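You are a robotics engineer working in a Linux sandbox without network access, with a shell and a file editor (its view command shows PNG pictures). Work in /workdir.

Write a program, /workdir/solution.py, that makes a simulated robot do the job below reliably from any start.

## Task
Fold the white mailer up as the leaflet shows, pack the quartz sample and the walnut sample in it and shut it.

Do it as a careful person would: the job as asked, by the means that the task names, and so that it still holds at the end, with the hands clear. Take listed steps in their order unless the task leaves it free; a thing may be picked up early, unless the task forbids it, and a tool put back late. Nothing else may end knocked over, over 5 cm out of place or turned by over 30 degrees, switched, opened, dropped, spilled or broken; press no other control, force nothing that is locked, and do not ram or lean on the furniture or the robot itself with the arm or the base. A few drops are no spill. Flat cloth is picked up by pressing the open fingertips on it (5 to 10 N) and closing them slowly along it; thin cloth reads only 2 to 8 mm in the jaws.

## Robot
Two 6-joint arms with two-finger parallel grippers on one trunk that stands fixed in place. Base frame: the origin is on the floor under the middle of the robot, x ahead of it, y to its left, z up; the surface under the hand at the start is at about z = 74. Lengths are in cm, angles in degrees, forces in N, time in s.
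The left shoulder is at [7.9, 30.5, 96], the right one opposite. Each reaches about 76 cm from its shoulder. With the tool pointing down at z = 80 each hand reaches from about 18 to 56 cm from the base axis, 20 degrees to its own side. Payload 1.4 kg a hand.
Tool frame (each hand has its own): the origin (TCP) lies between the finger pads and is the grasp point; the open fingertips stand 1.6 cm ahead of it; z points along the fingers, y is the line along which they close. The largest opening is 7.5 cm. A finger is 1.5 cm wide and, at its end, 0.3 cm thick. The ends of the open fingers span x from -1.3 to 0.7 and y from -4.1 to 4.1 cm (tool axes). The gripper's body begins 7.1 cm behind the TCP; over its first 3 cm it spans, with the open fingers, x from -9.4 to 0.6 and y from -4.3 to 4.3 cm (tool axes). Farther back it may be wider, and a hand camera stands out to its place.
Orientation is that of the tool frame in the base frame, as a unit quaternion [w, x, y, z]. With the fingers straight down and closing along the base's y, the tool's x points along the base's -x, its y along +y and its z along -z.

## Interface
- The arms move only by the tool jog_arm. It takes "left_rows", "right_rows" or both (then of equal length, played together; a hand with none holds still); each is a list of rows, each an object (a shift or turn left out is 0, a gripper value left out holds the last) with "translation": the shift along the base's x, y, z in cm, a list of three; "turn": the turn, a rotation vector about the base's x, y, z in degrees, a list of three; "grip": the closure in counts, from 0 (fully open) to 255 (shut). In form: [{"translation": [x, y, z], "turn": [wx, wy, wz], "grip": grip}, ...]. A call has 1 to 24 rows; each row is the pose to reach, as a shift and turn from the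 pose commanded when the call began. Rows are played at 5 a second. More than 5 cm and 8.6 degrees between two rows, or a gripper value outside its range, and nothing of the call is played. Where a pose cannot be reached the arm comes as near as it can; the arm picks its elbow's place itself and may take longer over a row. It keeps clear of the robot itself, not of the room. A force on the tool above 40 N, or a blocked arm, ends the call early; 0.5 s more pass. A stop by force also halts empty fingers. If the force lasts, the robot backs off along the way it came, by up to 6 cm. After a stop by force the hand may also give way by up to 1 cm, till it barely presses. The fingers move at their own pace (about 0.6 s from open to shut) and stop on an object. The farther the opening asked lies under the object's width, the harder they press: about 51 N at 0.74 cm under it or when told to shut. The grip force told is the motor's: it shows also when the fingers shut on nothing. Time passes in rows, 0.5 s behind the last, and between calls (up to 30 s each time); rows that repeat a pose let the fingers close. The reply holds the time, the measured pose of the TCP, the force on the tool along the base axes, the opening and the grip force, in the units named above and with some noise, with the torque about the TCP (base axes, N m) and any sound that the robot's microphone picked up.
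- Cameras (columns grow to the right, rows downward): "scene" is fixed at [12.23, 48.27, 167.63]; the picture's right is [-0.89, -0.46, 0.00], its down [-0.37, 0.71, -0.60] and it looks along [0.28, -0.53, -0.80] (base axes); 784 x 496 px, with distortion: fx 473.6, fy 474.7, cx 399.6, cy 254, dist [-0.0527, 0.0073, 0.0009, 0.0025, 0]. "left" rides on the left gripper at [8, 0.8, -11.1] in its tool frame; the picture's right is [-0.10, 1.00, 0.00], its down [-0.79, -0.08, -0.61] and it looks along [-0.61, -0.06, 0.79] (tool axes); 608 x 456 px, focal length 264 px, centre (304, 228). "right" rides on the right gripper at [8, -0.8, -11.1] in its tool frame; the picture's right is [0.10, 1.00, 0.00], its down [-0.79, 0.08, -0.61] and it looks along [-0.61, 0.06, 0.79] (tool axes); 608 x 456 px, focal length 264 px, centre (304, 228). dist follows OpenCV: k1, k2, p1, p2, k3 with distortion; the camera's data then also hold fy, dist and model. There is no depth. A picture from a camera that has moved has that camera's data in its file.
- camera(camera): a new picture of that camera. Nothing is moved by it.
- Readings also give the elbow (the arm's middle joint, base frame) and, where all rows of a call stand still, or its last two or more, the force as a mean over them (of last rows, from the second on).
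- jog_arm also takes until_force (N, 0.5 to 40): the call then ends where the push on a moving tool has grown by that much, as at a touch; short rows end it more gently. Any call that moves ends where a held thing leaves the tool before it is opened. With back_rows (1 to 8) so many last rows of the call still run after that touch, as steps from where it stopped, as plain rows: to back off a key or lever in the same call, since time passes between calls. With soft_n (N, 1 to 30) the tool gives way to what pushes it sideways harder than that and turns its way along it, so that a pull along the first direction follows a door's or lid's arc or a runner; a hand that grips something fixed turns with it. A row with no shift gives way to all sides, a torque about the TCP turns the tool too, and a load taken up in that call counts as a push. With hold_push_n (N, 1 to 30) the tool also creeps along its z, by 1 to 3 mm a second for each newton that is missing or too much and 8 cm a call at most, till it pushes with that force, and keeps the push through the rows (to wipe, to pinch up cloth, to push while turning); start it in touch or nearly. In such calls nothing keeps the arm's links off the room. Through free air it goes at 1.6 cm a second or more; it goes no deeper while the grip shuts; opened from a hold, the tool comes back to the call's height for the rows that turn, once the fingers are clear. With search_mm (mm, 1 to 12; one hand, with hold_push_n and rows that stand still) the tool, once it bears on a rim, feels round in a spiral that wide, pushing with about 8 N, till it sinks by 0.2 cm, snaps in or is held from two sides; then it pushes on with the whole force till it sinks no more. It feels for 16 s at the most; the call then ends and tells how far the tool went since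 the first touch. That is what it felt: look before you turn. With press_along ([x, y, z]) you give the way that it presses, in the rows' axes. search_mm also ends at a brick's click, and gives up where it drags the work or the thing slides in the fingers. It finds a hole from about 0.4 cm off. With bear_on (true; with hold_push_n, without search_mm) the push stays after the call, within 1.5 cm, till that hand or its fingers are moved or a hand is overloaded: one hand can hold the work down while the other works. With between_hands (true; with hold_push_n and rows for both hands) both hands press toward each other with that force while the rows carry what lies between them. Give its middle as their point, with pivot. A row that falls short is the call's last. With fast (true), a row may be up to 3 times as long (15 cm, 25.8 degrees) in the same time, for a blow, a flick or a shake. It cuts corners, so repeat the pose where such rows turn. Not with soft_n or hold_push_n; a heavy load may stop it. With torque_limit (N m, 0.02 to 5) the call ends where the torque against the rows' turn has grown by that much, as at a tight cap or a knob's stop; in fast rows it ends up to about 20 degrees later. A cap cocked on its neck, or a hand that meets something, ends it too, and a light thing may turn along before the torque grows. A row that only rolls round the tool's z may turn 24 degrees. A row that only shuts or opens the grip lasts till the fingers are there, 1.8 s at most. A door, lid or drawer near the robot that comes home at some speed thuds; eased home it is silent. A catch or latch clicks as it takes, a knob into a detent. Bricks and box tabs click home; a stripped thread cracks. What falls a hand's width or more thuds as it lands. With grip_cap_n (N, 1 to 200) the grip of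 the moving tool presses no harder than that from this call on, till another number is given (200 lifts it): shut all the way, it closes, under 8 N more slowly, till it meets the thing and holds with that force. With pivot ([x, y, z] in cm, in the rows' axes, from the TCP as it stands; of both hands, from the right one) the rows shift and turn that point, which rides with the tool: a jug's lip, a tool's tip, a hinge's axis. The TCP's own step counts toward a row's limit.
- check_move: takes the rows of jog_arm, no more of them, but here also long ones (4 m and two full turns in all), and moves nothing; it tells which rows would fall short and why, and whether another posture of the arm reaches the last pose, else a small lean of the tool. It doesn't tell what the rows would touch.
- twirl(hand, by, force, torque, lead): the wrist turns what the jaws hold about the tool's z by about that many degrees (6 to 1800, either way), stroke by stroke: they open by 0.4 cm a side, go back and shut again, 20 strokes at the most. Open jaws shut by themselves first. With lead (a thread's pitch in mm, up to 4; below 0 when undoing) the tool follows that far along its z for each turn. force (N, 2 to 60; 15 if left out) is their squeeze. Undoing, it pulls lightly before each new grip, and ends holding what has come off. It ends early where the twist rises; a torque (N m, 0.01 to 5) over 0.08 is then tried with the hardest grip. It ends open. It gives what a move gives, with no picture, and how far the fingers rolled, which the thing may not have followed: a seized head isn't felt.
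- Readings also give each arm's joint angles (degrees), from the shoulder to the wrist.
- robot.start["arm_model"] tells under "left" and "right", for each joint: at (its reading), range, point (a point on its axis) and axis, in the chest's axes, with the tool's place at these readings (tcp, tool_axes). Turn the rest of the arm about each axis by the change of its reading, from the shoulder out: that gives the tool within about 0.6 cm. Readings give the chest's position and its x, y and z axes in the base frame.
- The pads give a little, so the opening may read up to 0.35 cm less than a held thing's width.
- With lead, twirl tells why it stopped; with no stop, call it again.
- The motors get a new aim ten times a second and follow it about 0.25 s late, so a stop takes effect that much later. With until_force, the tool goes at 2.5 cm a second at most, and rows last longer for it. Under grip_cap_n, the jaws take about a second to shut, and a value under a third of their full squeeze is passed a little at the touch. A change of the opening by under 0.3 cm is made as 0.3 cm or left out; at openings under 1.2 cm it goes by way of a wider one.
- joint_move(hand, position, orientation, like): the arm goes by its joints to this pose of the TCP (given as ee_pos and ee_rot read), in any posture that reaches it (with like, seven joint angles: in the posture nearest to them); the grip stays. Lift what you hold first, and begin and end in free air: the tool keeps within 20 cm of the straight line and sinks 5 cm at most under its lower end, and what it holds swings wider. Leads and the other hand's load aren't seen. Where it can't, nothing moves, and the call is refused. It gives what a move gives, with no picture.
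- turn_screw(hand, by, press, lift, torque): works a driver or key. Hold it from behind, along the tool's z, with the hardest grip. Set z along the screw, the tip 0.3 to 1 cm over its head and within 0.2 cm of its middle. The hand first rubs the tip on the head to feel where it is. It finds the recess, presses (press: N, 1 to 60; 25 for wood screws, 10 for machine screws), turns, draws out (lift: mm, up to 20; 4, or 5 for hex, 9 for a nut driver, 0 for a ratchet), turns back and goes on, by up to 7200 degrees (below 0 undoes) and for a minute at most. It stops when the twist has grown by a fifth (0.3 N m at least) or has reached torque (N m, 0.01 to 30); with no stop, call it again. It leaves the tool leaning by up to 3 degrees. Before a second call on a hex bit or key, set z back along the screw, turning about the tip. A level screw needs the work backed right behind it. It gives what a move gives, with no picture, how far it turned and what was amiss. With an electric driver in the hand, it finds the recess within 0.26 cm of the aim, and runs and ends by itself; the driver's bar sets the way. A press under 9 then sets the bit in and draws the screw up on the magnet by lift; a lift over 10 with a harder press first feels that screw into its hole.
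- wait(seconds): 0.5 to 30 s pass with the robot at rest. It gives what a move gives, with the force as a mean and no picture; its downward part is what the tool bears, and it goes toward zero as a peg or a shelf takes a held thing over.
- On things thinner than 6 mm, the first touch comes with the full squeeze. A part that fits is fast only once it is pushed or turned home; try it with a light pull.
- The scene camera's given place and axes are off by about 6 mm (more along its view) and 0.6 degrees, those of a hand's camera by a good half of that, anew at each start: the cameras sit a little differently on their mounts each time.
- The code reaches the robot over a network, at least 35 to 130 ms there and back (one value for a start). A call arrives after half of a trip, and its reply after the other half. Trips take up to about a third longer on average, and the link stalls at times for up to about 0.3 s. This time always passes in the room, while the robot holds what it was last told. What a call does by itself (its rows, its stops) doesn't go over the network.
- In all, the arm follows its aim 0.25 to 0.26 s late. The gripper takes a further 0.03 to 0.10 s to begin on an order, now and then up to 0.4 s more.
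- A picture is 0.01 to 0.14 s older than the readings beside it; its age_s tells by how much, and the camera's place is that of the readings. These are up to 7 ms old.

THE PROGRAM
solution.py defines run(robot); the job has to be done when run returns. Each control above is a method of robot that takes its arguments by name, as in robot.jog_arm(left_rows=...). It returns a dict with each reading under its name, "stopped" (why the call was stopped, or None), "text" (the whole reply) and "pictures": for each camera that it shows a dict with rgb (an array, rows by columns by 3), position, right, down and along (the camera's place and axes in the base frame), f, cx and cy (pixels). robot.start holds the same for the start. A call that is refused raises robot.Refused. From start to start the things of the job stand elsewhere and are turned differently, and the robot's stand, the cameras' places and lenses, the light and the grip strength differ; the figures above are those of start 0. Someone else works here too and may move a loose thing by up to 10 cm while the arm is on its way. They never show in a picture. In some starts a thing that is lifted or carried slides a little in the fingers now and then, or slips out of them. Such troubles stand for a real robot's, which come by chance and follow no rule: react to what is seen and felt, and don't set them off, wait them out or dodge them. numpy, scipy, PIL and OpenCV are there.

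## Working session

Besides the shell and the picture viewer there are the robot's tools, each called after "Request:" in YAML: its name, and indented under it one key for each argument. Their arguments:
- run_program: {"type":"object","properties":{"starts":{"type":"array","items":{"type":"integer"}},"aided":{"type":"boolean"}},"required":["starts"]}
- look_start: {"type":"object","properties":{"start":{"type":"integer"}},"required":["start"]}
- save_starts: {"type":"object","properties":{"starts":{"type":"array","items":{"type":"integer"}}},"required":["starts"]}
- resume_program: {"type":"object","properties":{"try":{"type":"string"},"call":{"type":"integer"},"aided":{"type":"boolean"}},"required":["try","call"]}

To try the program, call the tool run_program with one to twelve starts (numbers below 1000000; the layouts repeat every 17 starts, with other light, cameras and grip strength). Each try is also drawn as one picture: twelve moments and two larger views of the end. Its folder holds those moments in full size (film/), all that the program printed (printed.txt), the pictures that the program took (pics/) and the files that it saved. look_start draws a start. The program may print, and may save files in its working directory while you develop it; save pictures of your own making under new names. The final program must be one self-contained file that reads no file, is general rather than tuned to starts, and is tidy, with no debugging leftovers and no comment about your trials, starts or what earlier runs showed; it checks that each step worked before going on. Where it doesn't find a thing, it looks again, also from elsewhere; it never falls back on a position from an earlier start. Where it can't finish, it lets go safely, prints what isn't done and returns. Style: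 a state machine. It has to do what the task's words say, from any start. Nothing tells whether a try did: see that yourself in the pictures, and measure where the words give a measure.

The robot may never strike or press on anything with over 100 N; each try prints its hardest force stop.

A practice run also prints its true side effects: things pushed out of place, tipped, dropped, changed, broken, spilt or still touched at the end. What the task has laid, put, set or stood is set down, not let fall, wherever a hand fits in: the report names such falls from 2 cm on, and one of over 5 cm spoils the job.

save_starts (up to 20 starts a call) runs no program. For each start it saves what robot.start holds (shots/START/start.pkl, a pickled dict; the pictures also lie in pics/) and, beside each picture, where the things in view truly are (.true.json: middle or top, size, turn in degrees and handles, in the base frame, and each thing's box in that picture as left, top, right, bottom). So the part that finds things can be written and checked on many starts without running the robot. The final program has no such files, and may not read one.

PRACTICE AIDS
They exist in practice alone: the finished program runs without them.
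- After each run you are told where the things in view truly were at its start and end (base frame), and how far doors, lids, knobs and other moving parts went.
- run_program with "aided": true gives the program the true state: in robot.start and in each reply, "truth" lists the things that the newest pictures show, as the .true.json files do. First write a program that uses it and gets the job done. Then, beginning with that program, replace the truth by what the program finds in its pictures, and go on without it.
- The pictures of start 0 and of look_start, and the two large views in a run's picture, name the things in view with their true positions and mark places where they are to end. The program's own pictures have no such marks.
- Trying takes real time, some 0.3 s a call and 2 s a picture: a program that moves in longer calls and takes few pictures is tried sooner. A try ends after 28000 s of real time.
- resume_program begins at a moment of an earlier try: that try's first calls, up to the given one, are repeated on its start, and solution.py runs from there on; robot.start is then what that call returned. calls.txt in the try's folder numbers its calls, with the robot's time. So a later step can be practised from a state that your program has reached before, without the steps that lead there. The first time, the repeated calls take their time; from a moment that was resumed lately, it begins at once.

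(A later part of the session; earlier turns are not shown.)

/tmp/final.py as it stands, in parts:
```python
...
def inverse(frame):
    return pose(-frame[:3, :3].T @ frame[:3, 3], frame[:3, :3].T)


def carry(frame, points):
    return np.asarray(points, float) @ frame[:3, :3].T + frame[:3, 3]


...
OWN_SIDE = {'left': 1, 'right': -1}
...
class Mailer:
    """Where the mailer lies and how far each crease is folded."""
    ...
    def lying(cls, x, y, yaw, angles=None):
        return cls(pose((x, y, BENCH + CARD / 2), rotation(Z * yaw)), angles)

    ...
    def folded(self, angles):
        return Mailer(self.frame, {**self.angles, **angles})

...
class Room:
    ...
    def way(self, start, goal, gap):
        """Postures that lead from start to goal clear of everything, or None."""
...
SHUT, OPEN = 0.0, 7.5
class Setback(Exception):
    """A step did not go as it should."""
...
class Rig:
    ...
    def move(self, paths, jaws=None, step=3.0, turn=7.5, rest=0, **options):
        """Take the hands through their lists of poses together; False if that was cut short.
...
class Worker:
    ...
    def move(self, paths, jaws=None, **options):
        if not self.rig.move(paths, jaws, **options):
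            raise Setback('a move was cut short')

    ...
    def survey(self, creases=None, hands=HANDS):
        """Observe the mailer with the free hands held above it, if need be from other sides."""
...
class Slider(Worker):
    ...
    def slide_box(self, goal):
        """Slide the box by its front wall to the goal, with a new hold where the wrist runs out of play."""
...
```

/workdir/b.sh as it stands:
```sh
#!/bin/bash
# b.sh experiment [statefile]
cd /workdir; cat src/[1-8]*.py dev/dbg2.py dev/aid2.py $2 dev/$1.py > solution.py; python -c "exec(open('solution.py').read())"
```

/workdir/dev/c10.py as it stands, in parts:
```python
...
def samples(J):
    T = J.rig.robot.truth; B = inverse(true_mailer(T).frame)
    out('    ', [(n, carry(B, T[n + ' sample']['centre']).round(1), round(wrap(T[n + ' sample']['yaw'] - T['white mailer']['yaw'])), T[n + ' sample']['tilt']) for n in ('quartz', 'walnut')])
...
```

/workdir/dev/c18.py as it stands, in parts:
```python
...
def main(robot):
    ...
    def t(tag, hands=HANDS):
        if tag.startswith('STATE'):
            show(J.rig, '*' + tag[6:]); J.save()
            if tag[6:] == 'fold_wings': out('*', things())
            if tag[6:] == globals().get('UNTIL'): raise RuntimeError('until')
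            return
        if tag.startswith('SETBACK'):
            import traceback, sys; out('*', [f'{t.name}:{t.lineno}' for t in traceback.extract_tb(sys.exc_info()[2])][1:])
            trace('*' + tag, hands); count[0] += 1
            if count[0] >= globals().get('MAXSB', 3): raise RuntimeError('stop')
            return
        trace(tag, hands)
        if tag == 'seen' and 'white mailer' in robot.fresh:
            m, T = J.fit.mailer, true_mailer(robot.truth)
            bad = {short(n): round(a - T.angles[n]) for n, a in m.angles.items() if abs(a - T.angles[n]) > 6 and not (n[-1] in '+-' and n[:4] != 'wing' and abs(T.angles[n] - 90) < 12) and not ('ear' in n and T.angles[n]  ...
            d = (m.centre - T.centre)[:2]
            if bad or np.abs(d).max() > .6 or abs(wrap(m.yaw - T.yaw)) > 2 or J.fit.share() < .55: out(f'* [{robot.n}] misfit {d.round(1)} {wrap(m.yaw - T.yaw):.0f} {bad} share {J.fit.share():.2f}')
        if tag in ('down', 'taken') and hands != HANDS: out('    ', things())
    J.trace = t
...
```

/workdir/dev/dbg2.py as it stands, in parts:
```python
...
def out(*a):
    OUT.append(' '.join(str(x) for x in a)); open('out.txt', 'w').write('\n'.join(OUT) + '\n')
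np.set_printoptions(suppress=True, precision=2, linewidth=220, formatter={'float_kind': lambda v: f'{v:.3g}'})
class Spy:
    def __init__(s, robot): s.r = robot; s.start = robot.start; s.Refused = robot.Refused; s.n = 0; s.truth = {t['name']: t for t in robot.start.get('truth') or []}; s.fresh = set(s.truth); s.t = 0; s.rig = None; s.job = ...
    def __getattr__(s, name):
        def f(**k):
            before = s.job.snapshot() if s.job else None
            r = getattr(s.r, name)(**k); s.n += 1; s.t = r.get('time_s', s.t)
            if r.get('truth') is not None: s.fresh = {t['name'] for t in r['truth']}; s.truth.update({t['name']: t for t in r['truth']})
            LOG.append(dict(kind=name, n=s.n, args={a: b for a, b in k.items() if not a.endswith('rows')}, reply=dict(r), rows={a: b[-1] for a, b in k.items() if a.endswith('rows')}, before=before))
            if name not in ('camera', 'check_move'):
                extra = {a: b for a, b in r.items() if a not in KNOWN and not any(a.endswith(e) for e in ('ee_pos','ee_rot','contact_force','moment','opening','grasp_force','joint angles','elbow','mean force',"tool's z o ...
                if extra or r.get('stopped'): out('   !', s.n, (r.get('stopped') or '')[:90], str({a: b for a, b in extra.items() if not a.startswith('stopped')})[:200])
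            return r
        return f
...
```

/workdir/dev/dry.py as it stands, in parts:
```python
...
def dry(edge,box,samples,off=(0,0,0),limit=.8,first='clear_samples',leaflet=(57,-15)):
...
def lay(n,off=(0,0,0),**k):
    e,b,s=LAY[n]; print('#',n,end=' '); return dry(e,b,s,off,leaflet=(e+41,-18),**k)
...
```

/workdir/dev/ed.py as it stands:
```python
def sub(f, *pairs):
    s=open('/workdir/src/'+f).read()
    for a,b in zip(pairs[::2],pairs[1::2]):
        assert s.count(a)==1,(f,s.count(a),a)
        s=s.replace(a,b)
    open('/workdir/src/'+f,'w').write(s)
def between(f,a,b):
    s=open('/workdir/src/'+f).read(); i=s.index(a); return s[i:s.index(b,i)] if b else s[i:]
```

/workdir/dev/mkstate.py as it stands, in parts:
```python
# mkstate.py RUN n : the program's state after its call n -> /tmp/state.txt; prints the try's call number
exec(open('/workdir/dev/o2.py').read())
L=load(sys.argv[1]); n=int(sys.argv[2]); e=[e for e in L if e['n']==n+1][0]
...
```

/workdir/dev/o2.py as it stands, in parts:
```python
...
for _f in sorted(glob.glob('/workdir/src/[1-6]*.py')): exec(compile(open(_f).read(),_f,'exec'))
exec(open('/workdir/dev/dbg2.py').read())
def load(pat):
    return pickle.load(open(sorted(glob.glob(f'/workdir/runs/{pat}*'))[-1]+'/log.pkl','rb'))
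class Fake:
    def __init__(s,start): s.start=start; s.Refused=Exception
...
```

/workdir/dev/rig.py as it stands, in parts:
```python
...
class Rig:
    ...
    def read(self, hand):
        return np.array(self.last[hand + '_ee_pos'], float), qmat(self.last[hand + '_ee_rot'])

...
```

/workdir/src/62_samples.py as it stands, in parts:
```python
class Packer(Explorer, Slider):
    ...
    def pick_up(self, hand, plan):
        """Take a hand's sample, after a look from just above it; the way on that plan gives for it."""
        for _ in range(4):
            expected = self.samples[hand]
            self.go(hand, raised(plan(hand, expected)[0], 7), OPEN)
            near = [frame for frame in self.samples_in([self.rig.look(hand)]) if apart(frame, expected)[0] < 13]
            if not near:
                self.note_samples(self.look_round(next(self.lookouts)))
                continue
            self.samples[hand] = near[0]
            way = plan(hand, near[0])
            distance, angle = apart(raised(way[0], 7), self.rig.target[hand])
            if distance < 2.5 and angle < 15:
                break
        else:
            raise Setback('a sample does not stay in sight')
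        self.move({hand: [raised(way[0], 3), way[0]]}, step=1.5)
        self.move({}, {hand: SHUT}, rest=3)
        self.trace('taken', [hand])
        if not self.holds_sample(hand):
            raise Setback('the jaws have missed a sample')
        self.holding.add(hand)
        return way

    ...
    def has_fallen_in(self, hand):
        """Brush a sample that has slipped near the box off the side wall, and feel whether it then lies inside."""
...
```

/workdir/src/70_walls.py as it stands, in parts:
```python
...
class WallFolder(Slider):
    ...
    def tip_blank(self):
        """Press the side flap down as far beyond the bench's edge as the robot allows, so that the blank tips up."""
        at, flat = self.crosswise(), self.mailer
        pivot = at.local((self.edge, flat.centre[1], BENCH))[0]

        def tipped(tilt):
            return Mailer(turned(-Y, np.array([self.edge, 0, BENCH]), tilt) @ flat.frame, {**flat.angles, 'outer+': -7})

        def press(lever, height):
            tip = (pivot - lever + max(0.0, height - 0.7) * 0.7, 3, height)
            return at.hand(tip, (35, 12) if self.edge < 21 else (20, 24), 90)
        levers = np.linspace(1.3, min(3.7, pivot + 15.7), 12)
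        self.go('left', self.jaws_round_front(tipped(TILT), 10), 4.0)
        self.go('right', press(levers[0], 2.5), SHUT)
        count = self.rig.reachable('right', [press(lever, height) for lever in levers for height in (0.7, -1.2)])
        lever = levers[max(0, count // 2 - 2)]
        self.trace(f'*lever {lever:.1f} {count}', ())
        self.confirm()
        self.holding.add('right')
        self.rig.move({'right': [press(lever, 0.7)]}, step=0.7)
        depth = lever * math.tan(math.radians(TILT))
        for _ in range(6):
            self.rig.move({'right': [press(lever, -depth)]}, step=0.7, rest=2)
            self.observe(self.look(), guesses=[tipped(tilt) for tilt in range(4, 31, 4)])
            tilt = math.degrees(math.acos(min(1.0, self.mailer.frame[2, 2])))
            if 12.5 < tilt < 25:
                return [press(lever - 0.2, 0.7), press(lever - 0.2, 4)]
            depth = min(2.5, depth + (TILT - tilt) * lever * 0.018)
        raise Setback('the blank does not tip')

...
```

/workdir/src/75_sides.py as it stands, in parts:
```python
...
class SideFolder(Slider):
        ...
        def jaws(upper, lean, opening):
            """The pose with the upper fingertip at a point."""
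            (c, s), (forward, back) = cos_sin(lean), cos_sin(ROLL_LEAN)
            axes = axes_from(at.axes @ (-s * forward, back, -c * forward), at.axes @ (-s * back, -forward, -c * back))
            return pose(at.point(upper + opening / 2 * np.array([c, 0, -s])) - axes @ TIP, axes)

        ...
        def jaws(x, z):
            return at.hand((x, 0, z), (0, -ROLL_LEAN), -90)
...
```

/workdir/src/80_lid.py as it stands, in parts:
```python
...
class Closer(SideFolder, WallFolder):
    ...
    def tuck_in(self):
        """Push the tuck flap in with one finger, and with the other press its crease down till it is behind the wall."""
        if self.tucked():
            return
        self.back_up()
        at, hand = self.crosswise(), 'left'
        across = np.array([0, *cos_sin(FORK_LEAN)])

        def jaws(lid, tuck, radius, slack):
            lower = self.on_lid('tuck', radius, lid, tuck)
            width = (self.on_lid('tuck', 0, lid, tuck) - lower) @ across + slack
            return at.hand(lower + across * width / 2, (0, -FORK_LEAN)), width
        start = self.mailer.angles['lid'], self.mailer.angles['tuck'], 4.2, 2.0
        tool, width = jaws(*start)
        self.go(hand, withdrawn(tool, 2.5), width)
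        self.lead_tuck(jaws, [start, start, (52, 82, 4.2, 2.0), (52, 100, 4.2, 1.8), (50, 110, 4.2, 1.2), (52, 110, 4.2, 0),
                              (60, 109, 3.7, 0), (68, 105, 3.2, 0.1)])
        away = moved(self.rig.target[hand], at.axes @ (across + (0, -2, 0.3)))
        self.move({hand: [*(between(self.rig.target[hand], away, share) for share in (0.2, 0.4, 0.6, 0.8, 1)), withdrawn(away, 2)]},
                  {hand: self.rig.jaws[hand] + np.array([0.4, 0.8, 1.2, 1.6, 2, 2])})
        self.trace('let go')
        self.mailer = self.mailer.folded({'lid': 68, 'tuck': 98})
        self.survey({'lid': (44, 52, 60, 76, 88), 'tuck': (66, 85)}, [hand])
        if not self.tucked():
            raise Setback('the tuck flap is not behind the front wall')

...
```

```bash
cd /workdir; for s in 25 36 17 30; do echo == $s; grep -E 'taken|down:|^     q|plan|samples' runs/062_start$s/out.txt | sed -E 's/\[[0-9.]+, [-0-9.]+, 7[0-9.]+\] y-?[0-9.]+ //' | cut -c1-130; grep -o '([01]\.[0-9]* of [0-9]*)' runs/062_start$s/out.txt | sort | head -3 | tr '\n' ' '; echo; done
```

```text
== 25
[67 t=131] samples [(array([55, 27.5]), 108), (array([43, -40]), 0)] edge 28.3: t0 
[67 t=131 w6.3] *clear_samples: t0 
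[72 t=153] taken: t0  | l s[0 -0.1 -0.1] F[-5 0 1] o4.98
     q[55.5, 28.0] in[-36.4 -12.5 0.8] t0 w[43.3, -39.7] in[26.5 15.2 0.8] t0
[74 t=159] down: t0  | l s[-0.1 0 -0.2] F[2 0 3] o4.98
     q[37.8, 49.9] in[-44.7 -39.4 0.8] t0 w[43.3, -39.7] in[26.5 15.2 0.8] t0
[80 t=168] taken: t0  | r s[0.1 0.1 0.1] F[-1 0 1] o4.93
     q[37.8, 49.9] in[-44.7 -39.4 0.8] t0 w[43.4, -39.9] in[26.6 15.4 0.8] t0
[82 t=172] down: t0  | r s[0.2 -0 -0.1] F[-1 0 0] o4.93
     q[37.8, 49.9] in[-44.7 -39.4 0.8] t0 w[37.6, -49.8] in[38.1 16.2 0.8] t0
[408 t=877 w76.9] *pack_samples: t0 
[424 t=909] plan 0.23: t0 
[426 t=914] plan 0.23: t0 
[428 t=919] taken: t0  | l s[-0 0.1 -0] F[-2 -2 2] o4.98
     q[37.8, 49.9] in[-44.2 28.3 0.8] t0 w[37.6, -49.8] in[34.2 -33.2 0.8] t0
[431 t=930] down: t0  | l s[0.2 -0 -0] F[0 0 0] o4.98
     q[41.9, -1.8] in[-1 -0.3 1] t1 w[37.6, -49.8] in[34.2 -33.2 0.8] t0
[454 t=979] plan 0.23: t0 
[456 t=984] plan 0.23: t0 
[458 t=988] taken: t0  | r s[-0.1 -0.3 -0.8] F[-2 -0 1] o4.9
     q[43.5, 3.7] in[-1 -0.2 1] t0 w[37.6, -49.5] in[44.6 27.9 0.8] t0
[461 t=999] down: t0  | r s[-0.1 -0.3 -0.8] F[-1 -1 4] o4.9
     q[43.5, 3.7] in[-1 -0.2 1] t0 w[42.2, 2.5] in[0.8 -0.5 2.8] t1
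[572 t=1230] down: t0 w+=95 lid=82 w-=95 | l s[-0.1 0.2 -0.2] F[2 1 -1] o0.0 | r s[-0.3 -0.8 -1.2] F[-3 -2 1] o0.0
(0.68 of 320) (0.71 of 253) (0.71 of 266) 
== 36
[66 t=121] samples [(array([28, 31]), 0), (array([45.5, -16.5]), 112)] edge 18.3: t0 
[66 t=121 w6.0] *clear_samples: t0 
[70 t=142] taken: t0  | l s[-0.1 -0.1 -0.1] F[1 -0 5] o4.98
     q[28.4, 30.6] in[28.5 10.3 0.8] t0 w[45.6, -16.4] in[-19.6 24 0.8] t0
[72 t=147] down: t0  | l s[-0.2 0.1 -0.3] F[-1 -3 2] o4.98
     q[45.1, 49.6] in[34.1 -14.4 0.8] t1 w[45.6, -16.4] in[-19.6 24 0.8] t0
[78 t=158] taken: t0  | r s[-0 -0.1 -0.1] F[-1 -0 1] o4.88
     q[45.1, 49.6] in[34.1 -14.4 0.8] t0 w[45.6, -16.3] in[-19.5 24 0.8] t0
[80 t=164] down: t0  | r s[0 0 -0.3] F[0 0 7] o4.88
     q[45.1, 49.6] in[34.1 -14.4 0.8] t0 w[30.1, -49.9] in[-37.6 56.3 0.8] t0
[399 t=886 w75.5] *pack_samples: t0 
[415 t=919] plan 0.23: t0 
[417 t=924] plan 0.23: t0 
[419 t=928] taken: t0  | l s[-0.1 0.2 -0.2] F[0 1 4] o4.98
     q[45.1, 49.4] in[-39.1 34.6 0.8] t0 w[30.1, -49.9] in[31.2 -37.2 0.8] t0
[422 t=940] down: t0  | l s[0.2 0.1 -0.2] F[-2 1 7] o4.98
     q[40.0, -2.2] in[-1.1 -0.4 1] t0 w[30.1, -49.9] in[31.1 -37.1 0.8] t0
[445 t=990] plan 0.23: t0 
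[447 t=995] plan 0.23: t0 
[449 t=999] taken: t0  | r s[-0.1 -0.1 -0.4] F[0 -1 2] o4.92
     q[41.7, 4.0] in[-1.2 -0.4 1] t0 w[30.1, -49.8] in[48.3 23.6 0.8] t0
[452 t=1011] down: t0  | r s[0 -0.2 -0.6] F[-0 0 5] o4.88
     q[41.7, 4.0] in[-1.2 -0.4 1] t0 w[40.4, 2.3] in[0.9 -0.4 3] t3
[560 t=1247] down: t0 lid=83 w+=95 w-=95 | l s[-0.1 0.2 -0.1] F[-1 -1 1] o0.0 | r s[-0.2 -0.7 -0.9] F[-2 -0 2] o0.0
(0.68 of 210) (0.68 of 277) (0.69 of 219) 
== 17
[67 t=119] samples [(array([50, 19.5]), 56), (array([32.5, -53]), 64)] edge 23.3: t0 
[67 t=119 w5.7] *clear_samples: t0 
[71 t=134] taken: t0  | l s[0.1 -0 -0] F[-3 1 0] o4.97
     q[50.0, 19.5] in[-24.6 32.6 0.8] t0 w[32.3, -52.7] in[7.1 -34.7 0.8] t0
[73 t=140] down: t0  | l s[0.1 -0.1 -0.3] F[2 1 5] o4.97
     q[50.5, 49.8] in[-43.3 56.5 0.8] t0 w[32.3, -52.7] in[7.1 -34.7 0.8] t0
[407 t=859 w72.6] *pack_samples: t0 
[423 t=891] plan 0.23: t0 
[425 t=896] plan 0.23: t0 
[427 t=900] taken: t0  | l s[0.1 -0.1 -0.1] F[-3 -2 1] o4.97
     q[50.5, 49.8] in[-35.4 39.7 0.8] t0 w[32.3, -52.7] in[34.2 -37.8 0.8] t0
[430 t=912] down: t0  | l s[0.3 -0.1 -0.3] F[-2 1 8] o4.97
     q[39.9, -2.0] in[-1.1 -0.6 1.1] t1 w[32.3, -52.7] in[34.2 -37.8 0.8] t0
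[455 t=964] plan 0.21: t0 
[457 t=969] plan 0.32: t0 
[457 t=969] plan 0.32: t0 
[459 t=971] plan 0.32: t0 
[461 t=975] taken: t0  | r s[-0.2 -0.2 -0.7] F[0 -1 2] o4.95
     q[41.2, 4.1] in[-1.2 -0.7 1] t0 w[32.4, -52.8] in[49 27.4 0.8] t0
[464 t=987] down: t0  | r s[-0.2 -0.2 -0.7] F[0 -0 2] o4.94
     q[41.2, 4.1] in[-1.2 -0.7 1] t0 w[40.5, 2.6] in[0.4 -0.3 2.8] t1
[574 t=1216] down: t0 w-=94 lid=83 w+=96 | l s[-0 0.2 -0.2] F[-1 -1 0] o0.0 | r s[-0.3 -0.8 -1.1] F[-2 -2 1] o0.0
(0.68 of 264) (0.69 of 233) (0.69 of 297) 
== 30
[65 t=115] samples [(array([48.5, 6.5]), 104), (array([42.5, -54]), 28)] edge 28.5: t0 
[65 t=115 w5.5] *clear_samples: t0 
[69 t=130] taken: t0  | l s[-0.2 -0.1 -0.1] F[-3 1 2] o4.97
     q[48.5, 5.9] in[-20.7 16.7 0.8] t0 w[42.7, -53.8] in[28.1 -18.2 0.8] t0
[72 t=137] down: t0  | l s[0.1 0 -0.3] F[-1 -1 7] o4.97
     q[37.7, 49.9] in[-64.2 29.3 0.8] t0 w[42.7, -53.8] in[28.1 -18.2 0.8] t0
[414 t=885 w74.5] *pack_samples: t0 
[430 t=916] plan 0.23: t0 
[432 t=921] plan 0.23: t0 
[434 t=925] taken: t0  | l s[-0.1 0.4 -0.7] F[-3 -2 4] o4.97
     q[37.7, 49.6] in[-44.3 28 0.8] t0 w[42.7, -53.8] in[40.2 -31.7 0.8] t0
[437 t=937] down: t0  | l s[0 0.4 -0.6] F[0 0 6] o4.97
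     q[41.5, -2.2] in[-1.3 -0.8 1] t0 w[42.7, -53.8] in[40.1 -31.6 0.8] t0
[477 t=1016] plan 0.28: t0 
[479 t=1021] plan 0.28: t0 
[479 t=1021] plan 0.28: t0 
[481 t=1023] plan 0.28: t0 
[483 t=1027] taken: t0  | r s[0.2 -0.1 -0.1] F[1 1 2] o4.93
     q[43.0, 4.2] in[-1.3 -0.8 1] t0 w[42.6, -53.6] in[45.1 33.6 0.8] t0
[486 t=1039] down: t0  | r s[0.1 -0.2 -0.2] F[1 1 1] o4.93
     q[43.0, 4.2] in[-1.3 -0.8 1] t0 w[42.1, 2.3] in[0.8 -0.4 2.8] t0
[597 t=1270] down: t0 w-=94 lid=88 w+=95 | l s[-0.2 0.4 -0.8] F[0 0 0] o0.0 | r s[0.1 -0.3 -0.3] F[-2 -4 2] o0.0
(0.67 of 237) (0.68 of 345) (0.68 of 367) 
```

```bash
cd /workdir; python - <<'E'
exec(open('dev/ed.py').read())
sub('80_lid.py',"self.mailer.folded({'lid': 68, 'tuck': 98})","self.mailer.folded({'lid': 70, 'tuck': 103})")
sub('75_sides.py',"""        for _ in range(4):
            self.move({hand: [jaws(middle, 1.3)""","""        for _ in range(6):
            self.move({hand: [jaws(middle, 1.3)""")
sub('62_samples.py',"""step=1.5)
            self.packed.append(hand)
            del self.samples[hand]
            self.survey()
""","""step=1.5)
                self.survey()
                if (np.abs(carry(inverse(self.mailer.frame), self.samples[hand][:3, 3])[:2]) > (5, 3)).any():
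                    raise Setback('a sample has come down beside the box')
            self.packed.append(hand)
            del self.samples[hand]
""")
s=open('dev/dbg2.py').read()
s=s.replace("reply=dict(r), rows","reply=packed(r), rows").replace("class Spy:","""def packed(r):
    r = dict(r); r['pictures'] = {c: {**p, 'rgb': cv2.imencode('.jpg', p['rgb'], [cv2.IMWRITE_JPEG_QUALITY, 97])[1]} for c, p in (r.get('pictures') or {}).items()}
    return r
class Spy:""")
open('dev/dbg2.py','w').write(s)
s=open('dev/o2.py').read()
s=s.replace("""    return pickle.load(open(sorted(glob.glob(f'/workdir/runs/{pat}*'))[-1]+'/log.pkl','rb'))
""","""    L=pickle.load(open(sorted(glob.glob(f'/workdir/runs/{pat}*'))[-1]+'/log.pkl','rb'))
    for e in L:
        for p in (e['reply'].get('pictures') or {}).values():
            if p['rgb'].ndim<3: p['rgb']=cv2.imdecode(p['rgb'],1)
    return L
""")
open('dev/o2.py','w').write(s)
E
cat > dev/faults.py <<'E'
MAXSB=5
# layout by the blank's yaw -> list of (state, hand, x at which it slips or share of the way aside)
FAULTS = {-74: [('pack', 'left', 17)], -167: [('pack', 'left', 11.5)], -72: [('pack', 'left', 8)], -121: [('pack', 'right', 10)],
          162: [('pack', 'right', 3), ('aside', 'left', .4)], -70: [('pack', 'right', 7)], -173: [('pack', 'right', 14), ('aside', 'right', .5)], -58: [('pack', 'left', 4)]}
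def hook(J):
    yaw = J.rig.robot.truth['white mailer']['yaw']; todo = list(globals().get('FORCE') or next((v for k, v in FAULTS.items() if abs(k - yaw) < .6), []))
    real = J.set_down; rig = J.rig
    def set_down(hand, way, opening):
        f = next((f for f in todo if f[1] == hand and (f[0] == 'pack') == (len(way) > 4)), None)
        if f:
            todo.remove(f)
            def once(*a, **k):
                del rig.move
                path = way[1:6] + [between(way[5], way[6], 1 - f[2] / 17)] if f[0] == 'pack' else [way[1], between(way[1], way[2], f[2])]
                rig.move({hand: path}, step=2); rig.move({}, {hand: 6.2}, rest=2); rig.move({}, {hand: SHUT}, rest=3)
                out('* FAULT', f); return False
            rig.move = once
        return real(hand, way, opening)
    J.set_down = set_down
E
sed -i "s/if tag in ('down', 'taken') and hands != HANDS: out('    ', things())/if tag in ('down', 'taken') and hands != HANDS or tag[:4] == 'felt': out('*   ', tag, things())/" dev/c18.py
sed -n '/def has_fallen_in/,$p' src/62_samples.py; ./b.sh c18 dev/faults.py; time python - <<'E'
exec(open('/workdir/dev/dry.py').read())
lay(1)
E
```

```text
    def has_fallen_in(self, hand):
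        """Brush a sample that has slipped near the box off the side wall, and feel whether it then lies inside."""
        def above(x):
            frames = [self.mailer.level().frame @ pose((x, -1, WALL + 1), rotation(Z * yaw)) for yaw in (0, 180)]
            return [grasp for frame in frames for grasp in self.sample_grasps(frame)]
        if apart(self.samples[hand], self.mailer.frame)[0] > 16:
            return False
        out = -OWN_SIDE[hand]
        sweep = max(zip(above(out * 16), above(out * 4)), key=lambda path: min(1.0, self.merit(hand, path)))
        self.go(hand, sweep[0], 3.0)
        self.move({hand: [sweep[1]]}, step=1)
        self.survey()
        self.go(hand, max(above(0), key=lambda tool: min(1.0, self.merit(hand, [tool, raised(tool, -5)]))), 3.0)
        start, height = self.rig.target[hand], self.feel_down(hand)
        self.move({hand: [start]}, step=1.5)
        self.trace(f'felt {height:.1f}')
        return height > CARD + SAMPLE[2] * (len(self.packed) + 0.4)

    def pack_samples(self):
        for hand in HANDS:
            if hand in self.packed:
                continue
            self.slide_box(Mailer.lying(max(41, self.edge + 14.5), -3 * OWN_SIDE[hand], -90 + 38 * OWN_SIDE[hand]))
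            if not self.has_fallen_in(hand):
                self.park(other(hand))
                way = self.pick_up(hand, self.way_in)
                self.set_down(hand, way, SAMPLE[1] + 0.7)
                self.move({hand: [raised(way[-1], 1), way[-2], raised(way[-3], 1), raised(way[-4], 1)]}, step=1.5)
                self.survey()
                if (np.abs(carry(inverse(self.mailer.frame), self.samples[hand][:3, 3])[:2]) > (5, 3)).any():
                    raise Setback('a sample has come down beside the box')
            self.packed.append(hand)
            del self.samples[hand]


# 1 edge 18.4 off (0, 0, 0): calls 516 pics 144 rows 3527 cpu 47 take_front/tip_blank rdeck=0.4; take_front rdeck=0.5
real	0m48.066s
user	0m45.744s
sys	0m0.369s
```

```bash
cd /workdir; python - <<'E'
exec(open('dev/ed.py').read())
sub('62_samples.py',"""            self.slide_box(Mailer.lying(max(41, self.edge + 14.5), -3 * OWN_SIDE[hand], -90 + 38 * OWN_SIDE[hand]))
            if not self.has_fallen_in(hand):
""","""            if not self.has_fallen_in(hand):
                self.slide_box(Mailer.lying(max(41, self.edge + 14.5), -3 * OWN_SIDE[hand], -90 + 38 * OWN_SIDE[hand]))
""")
E
./b.sh c18 dev/faults.py
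```

```text
(no output)
```

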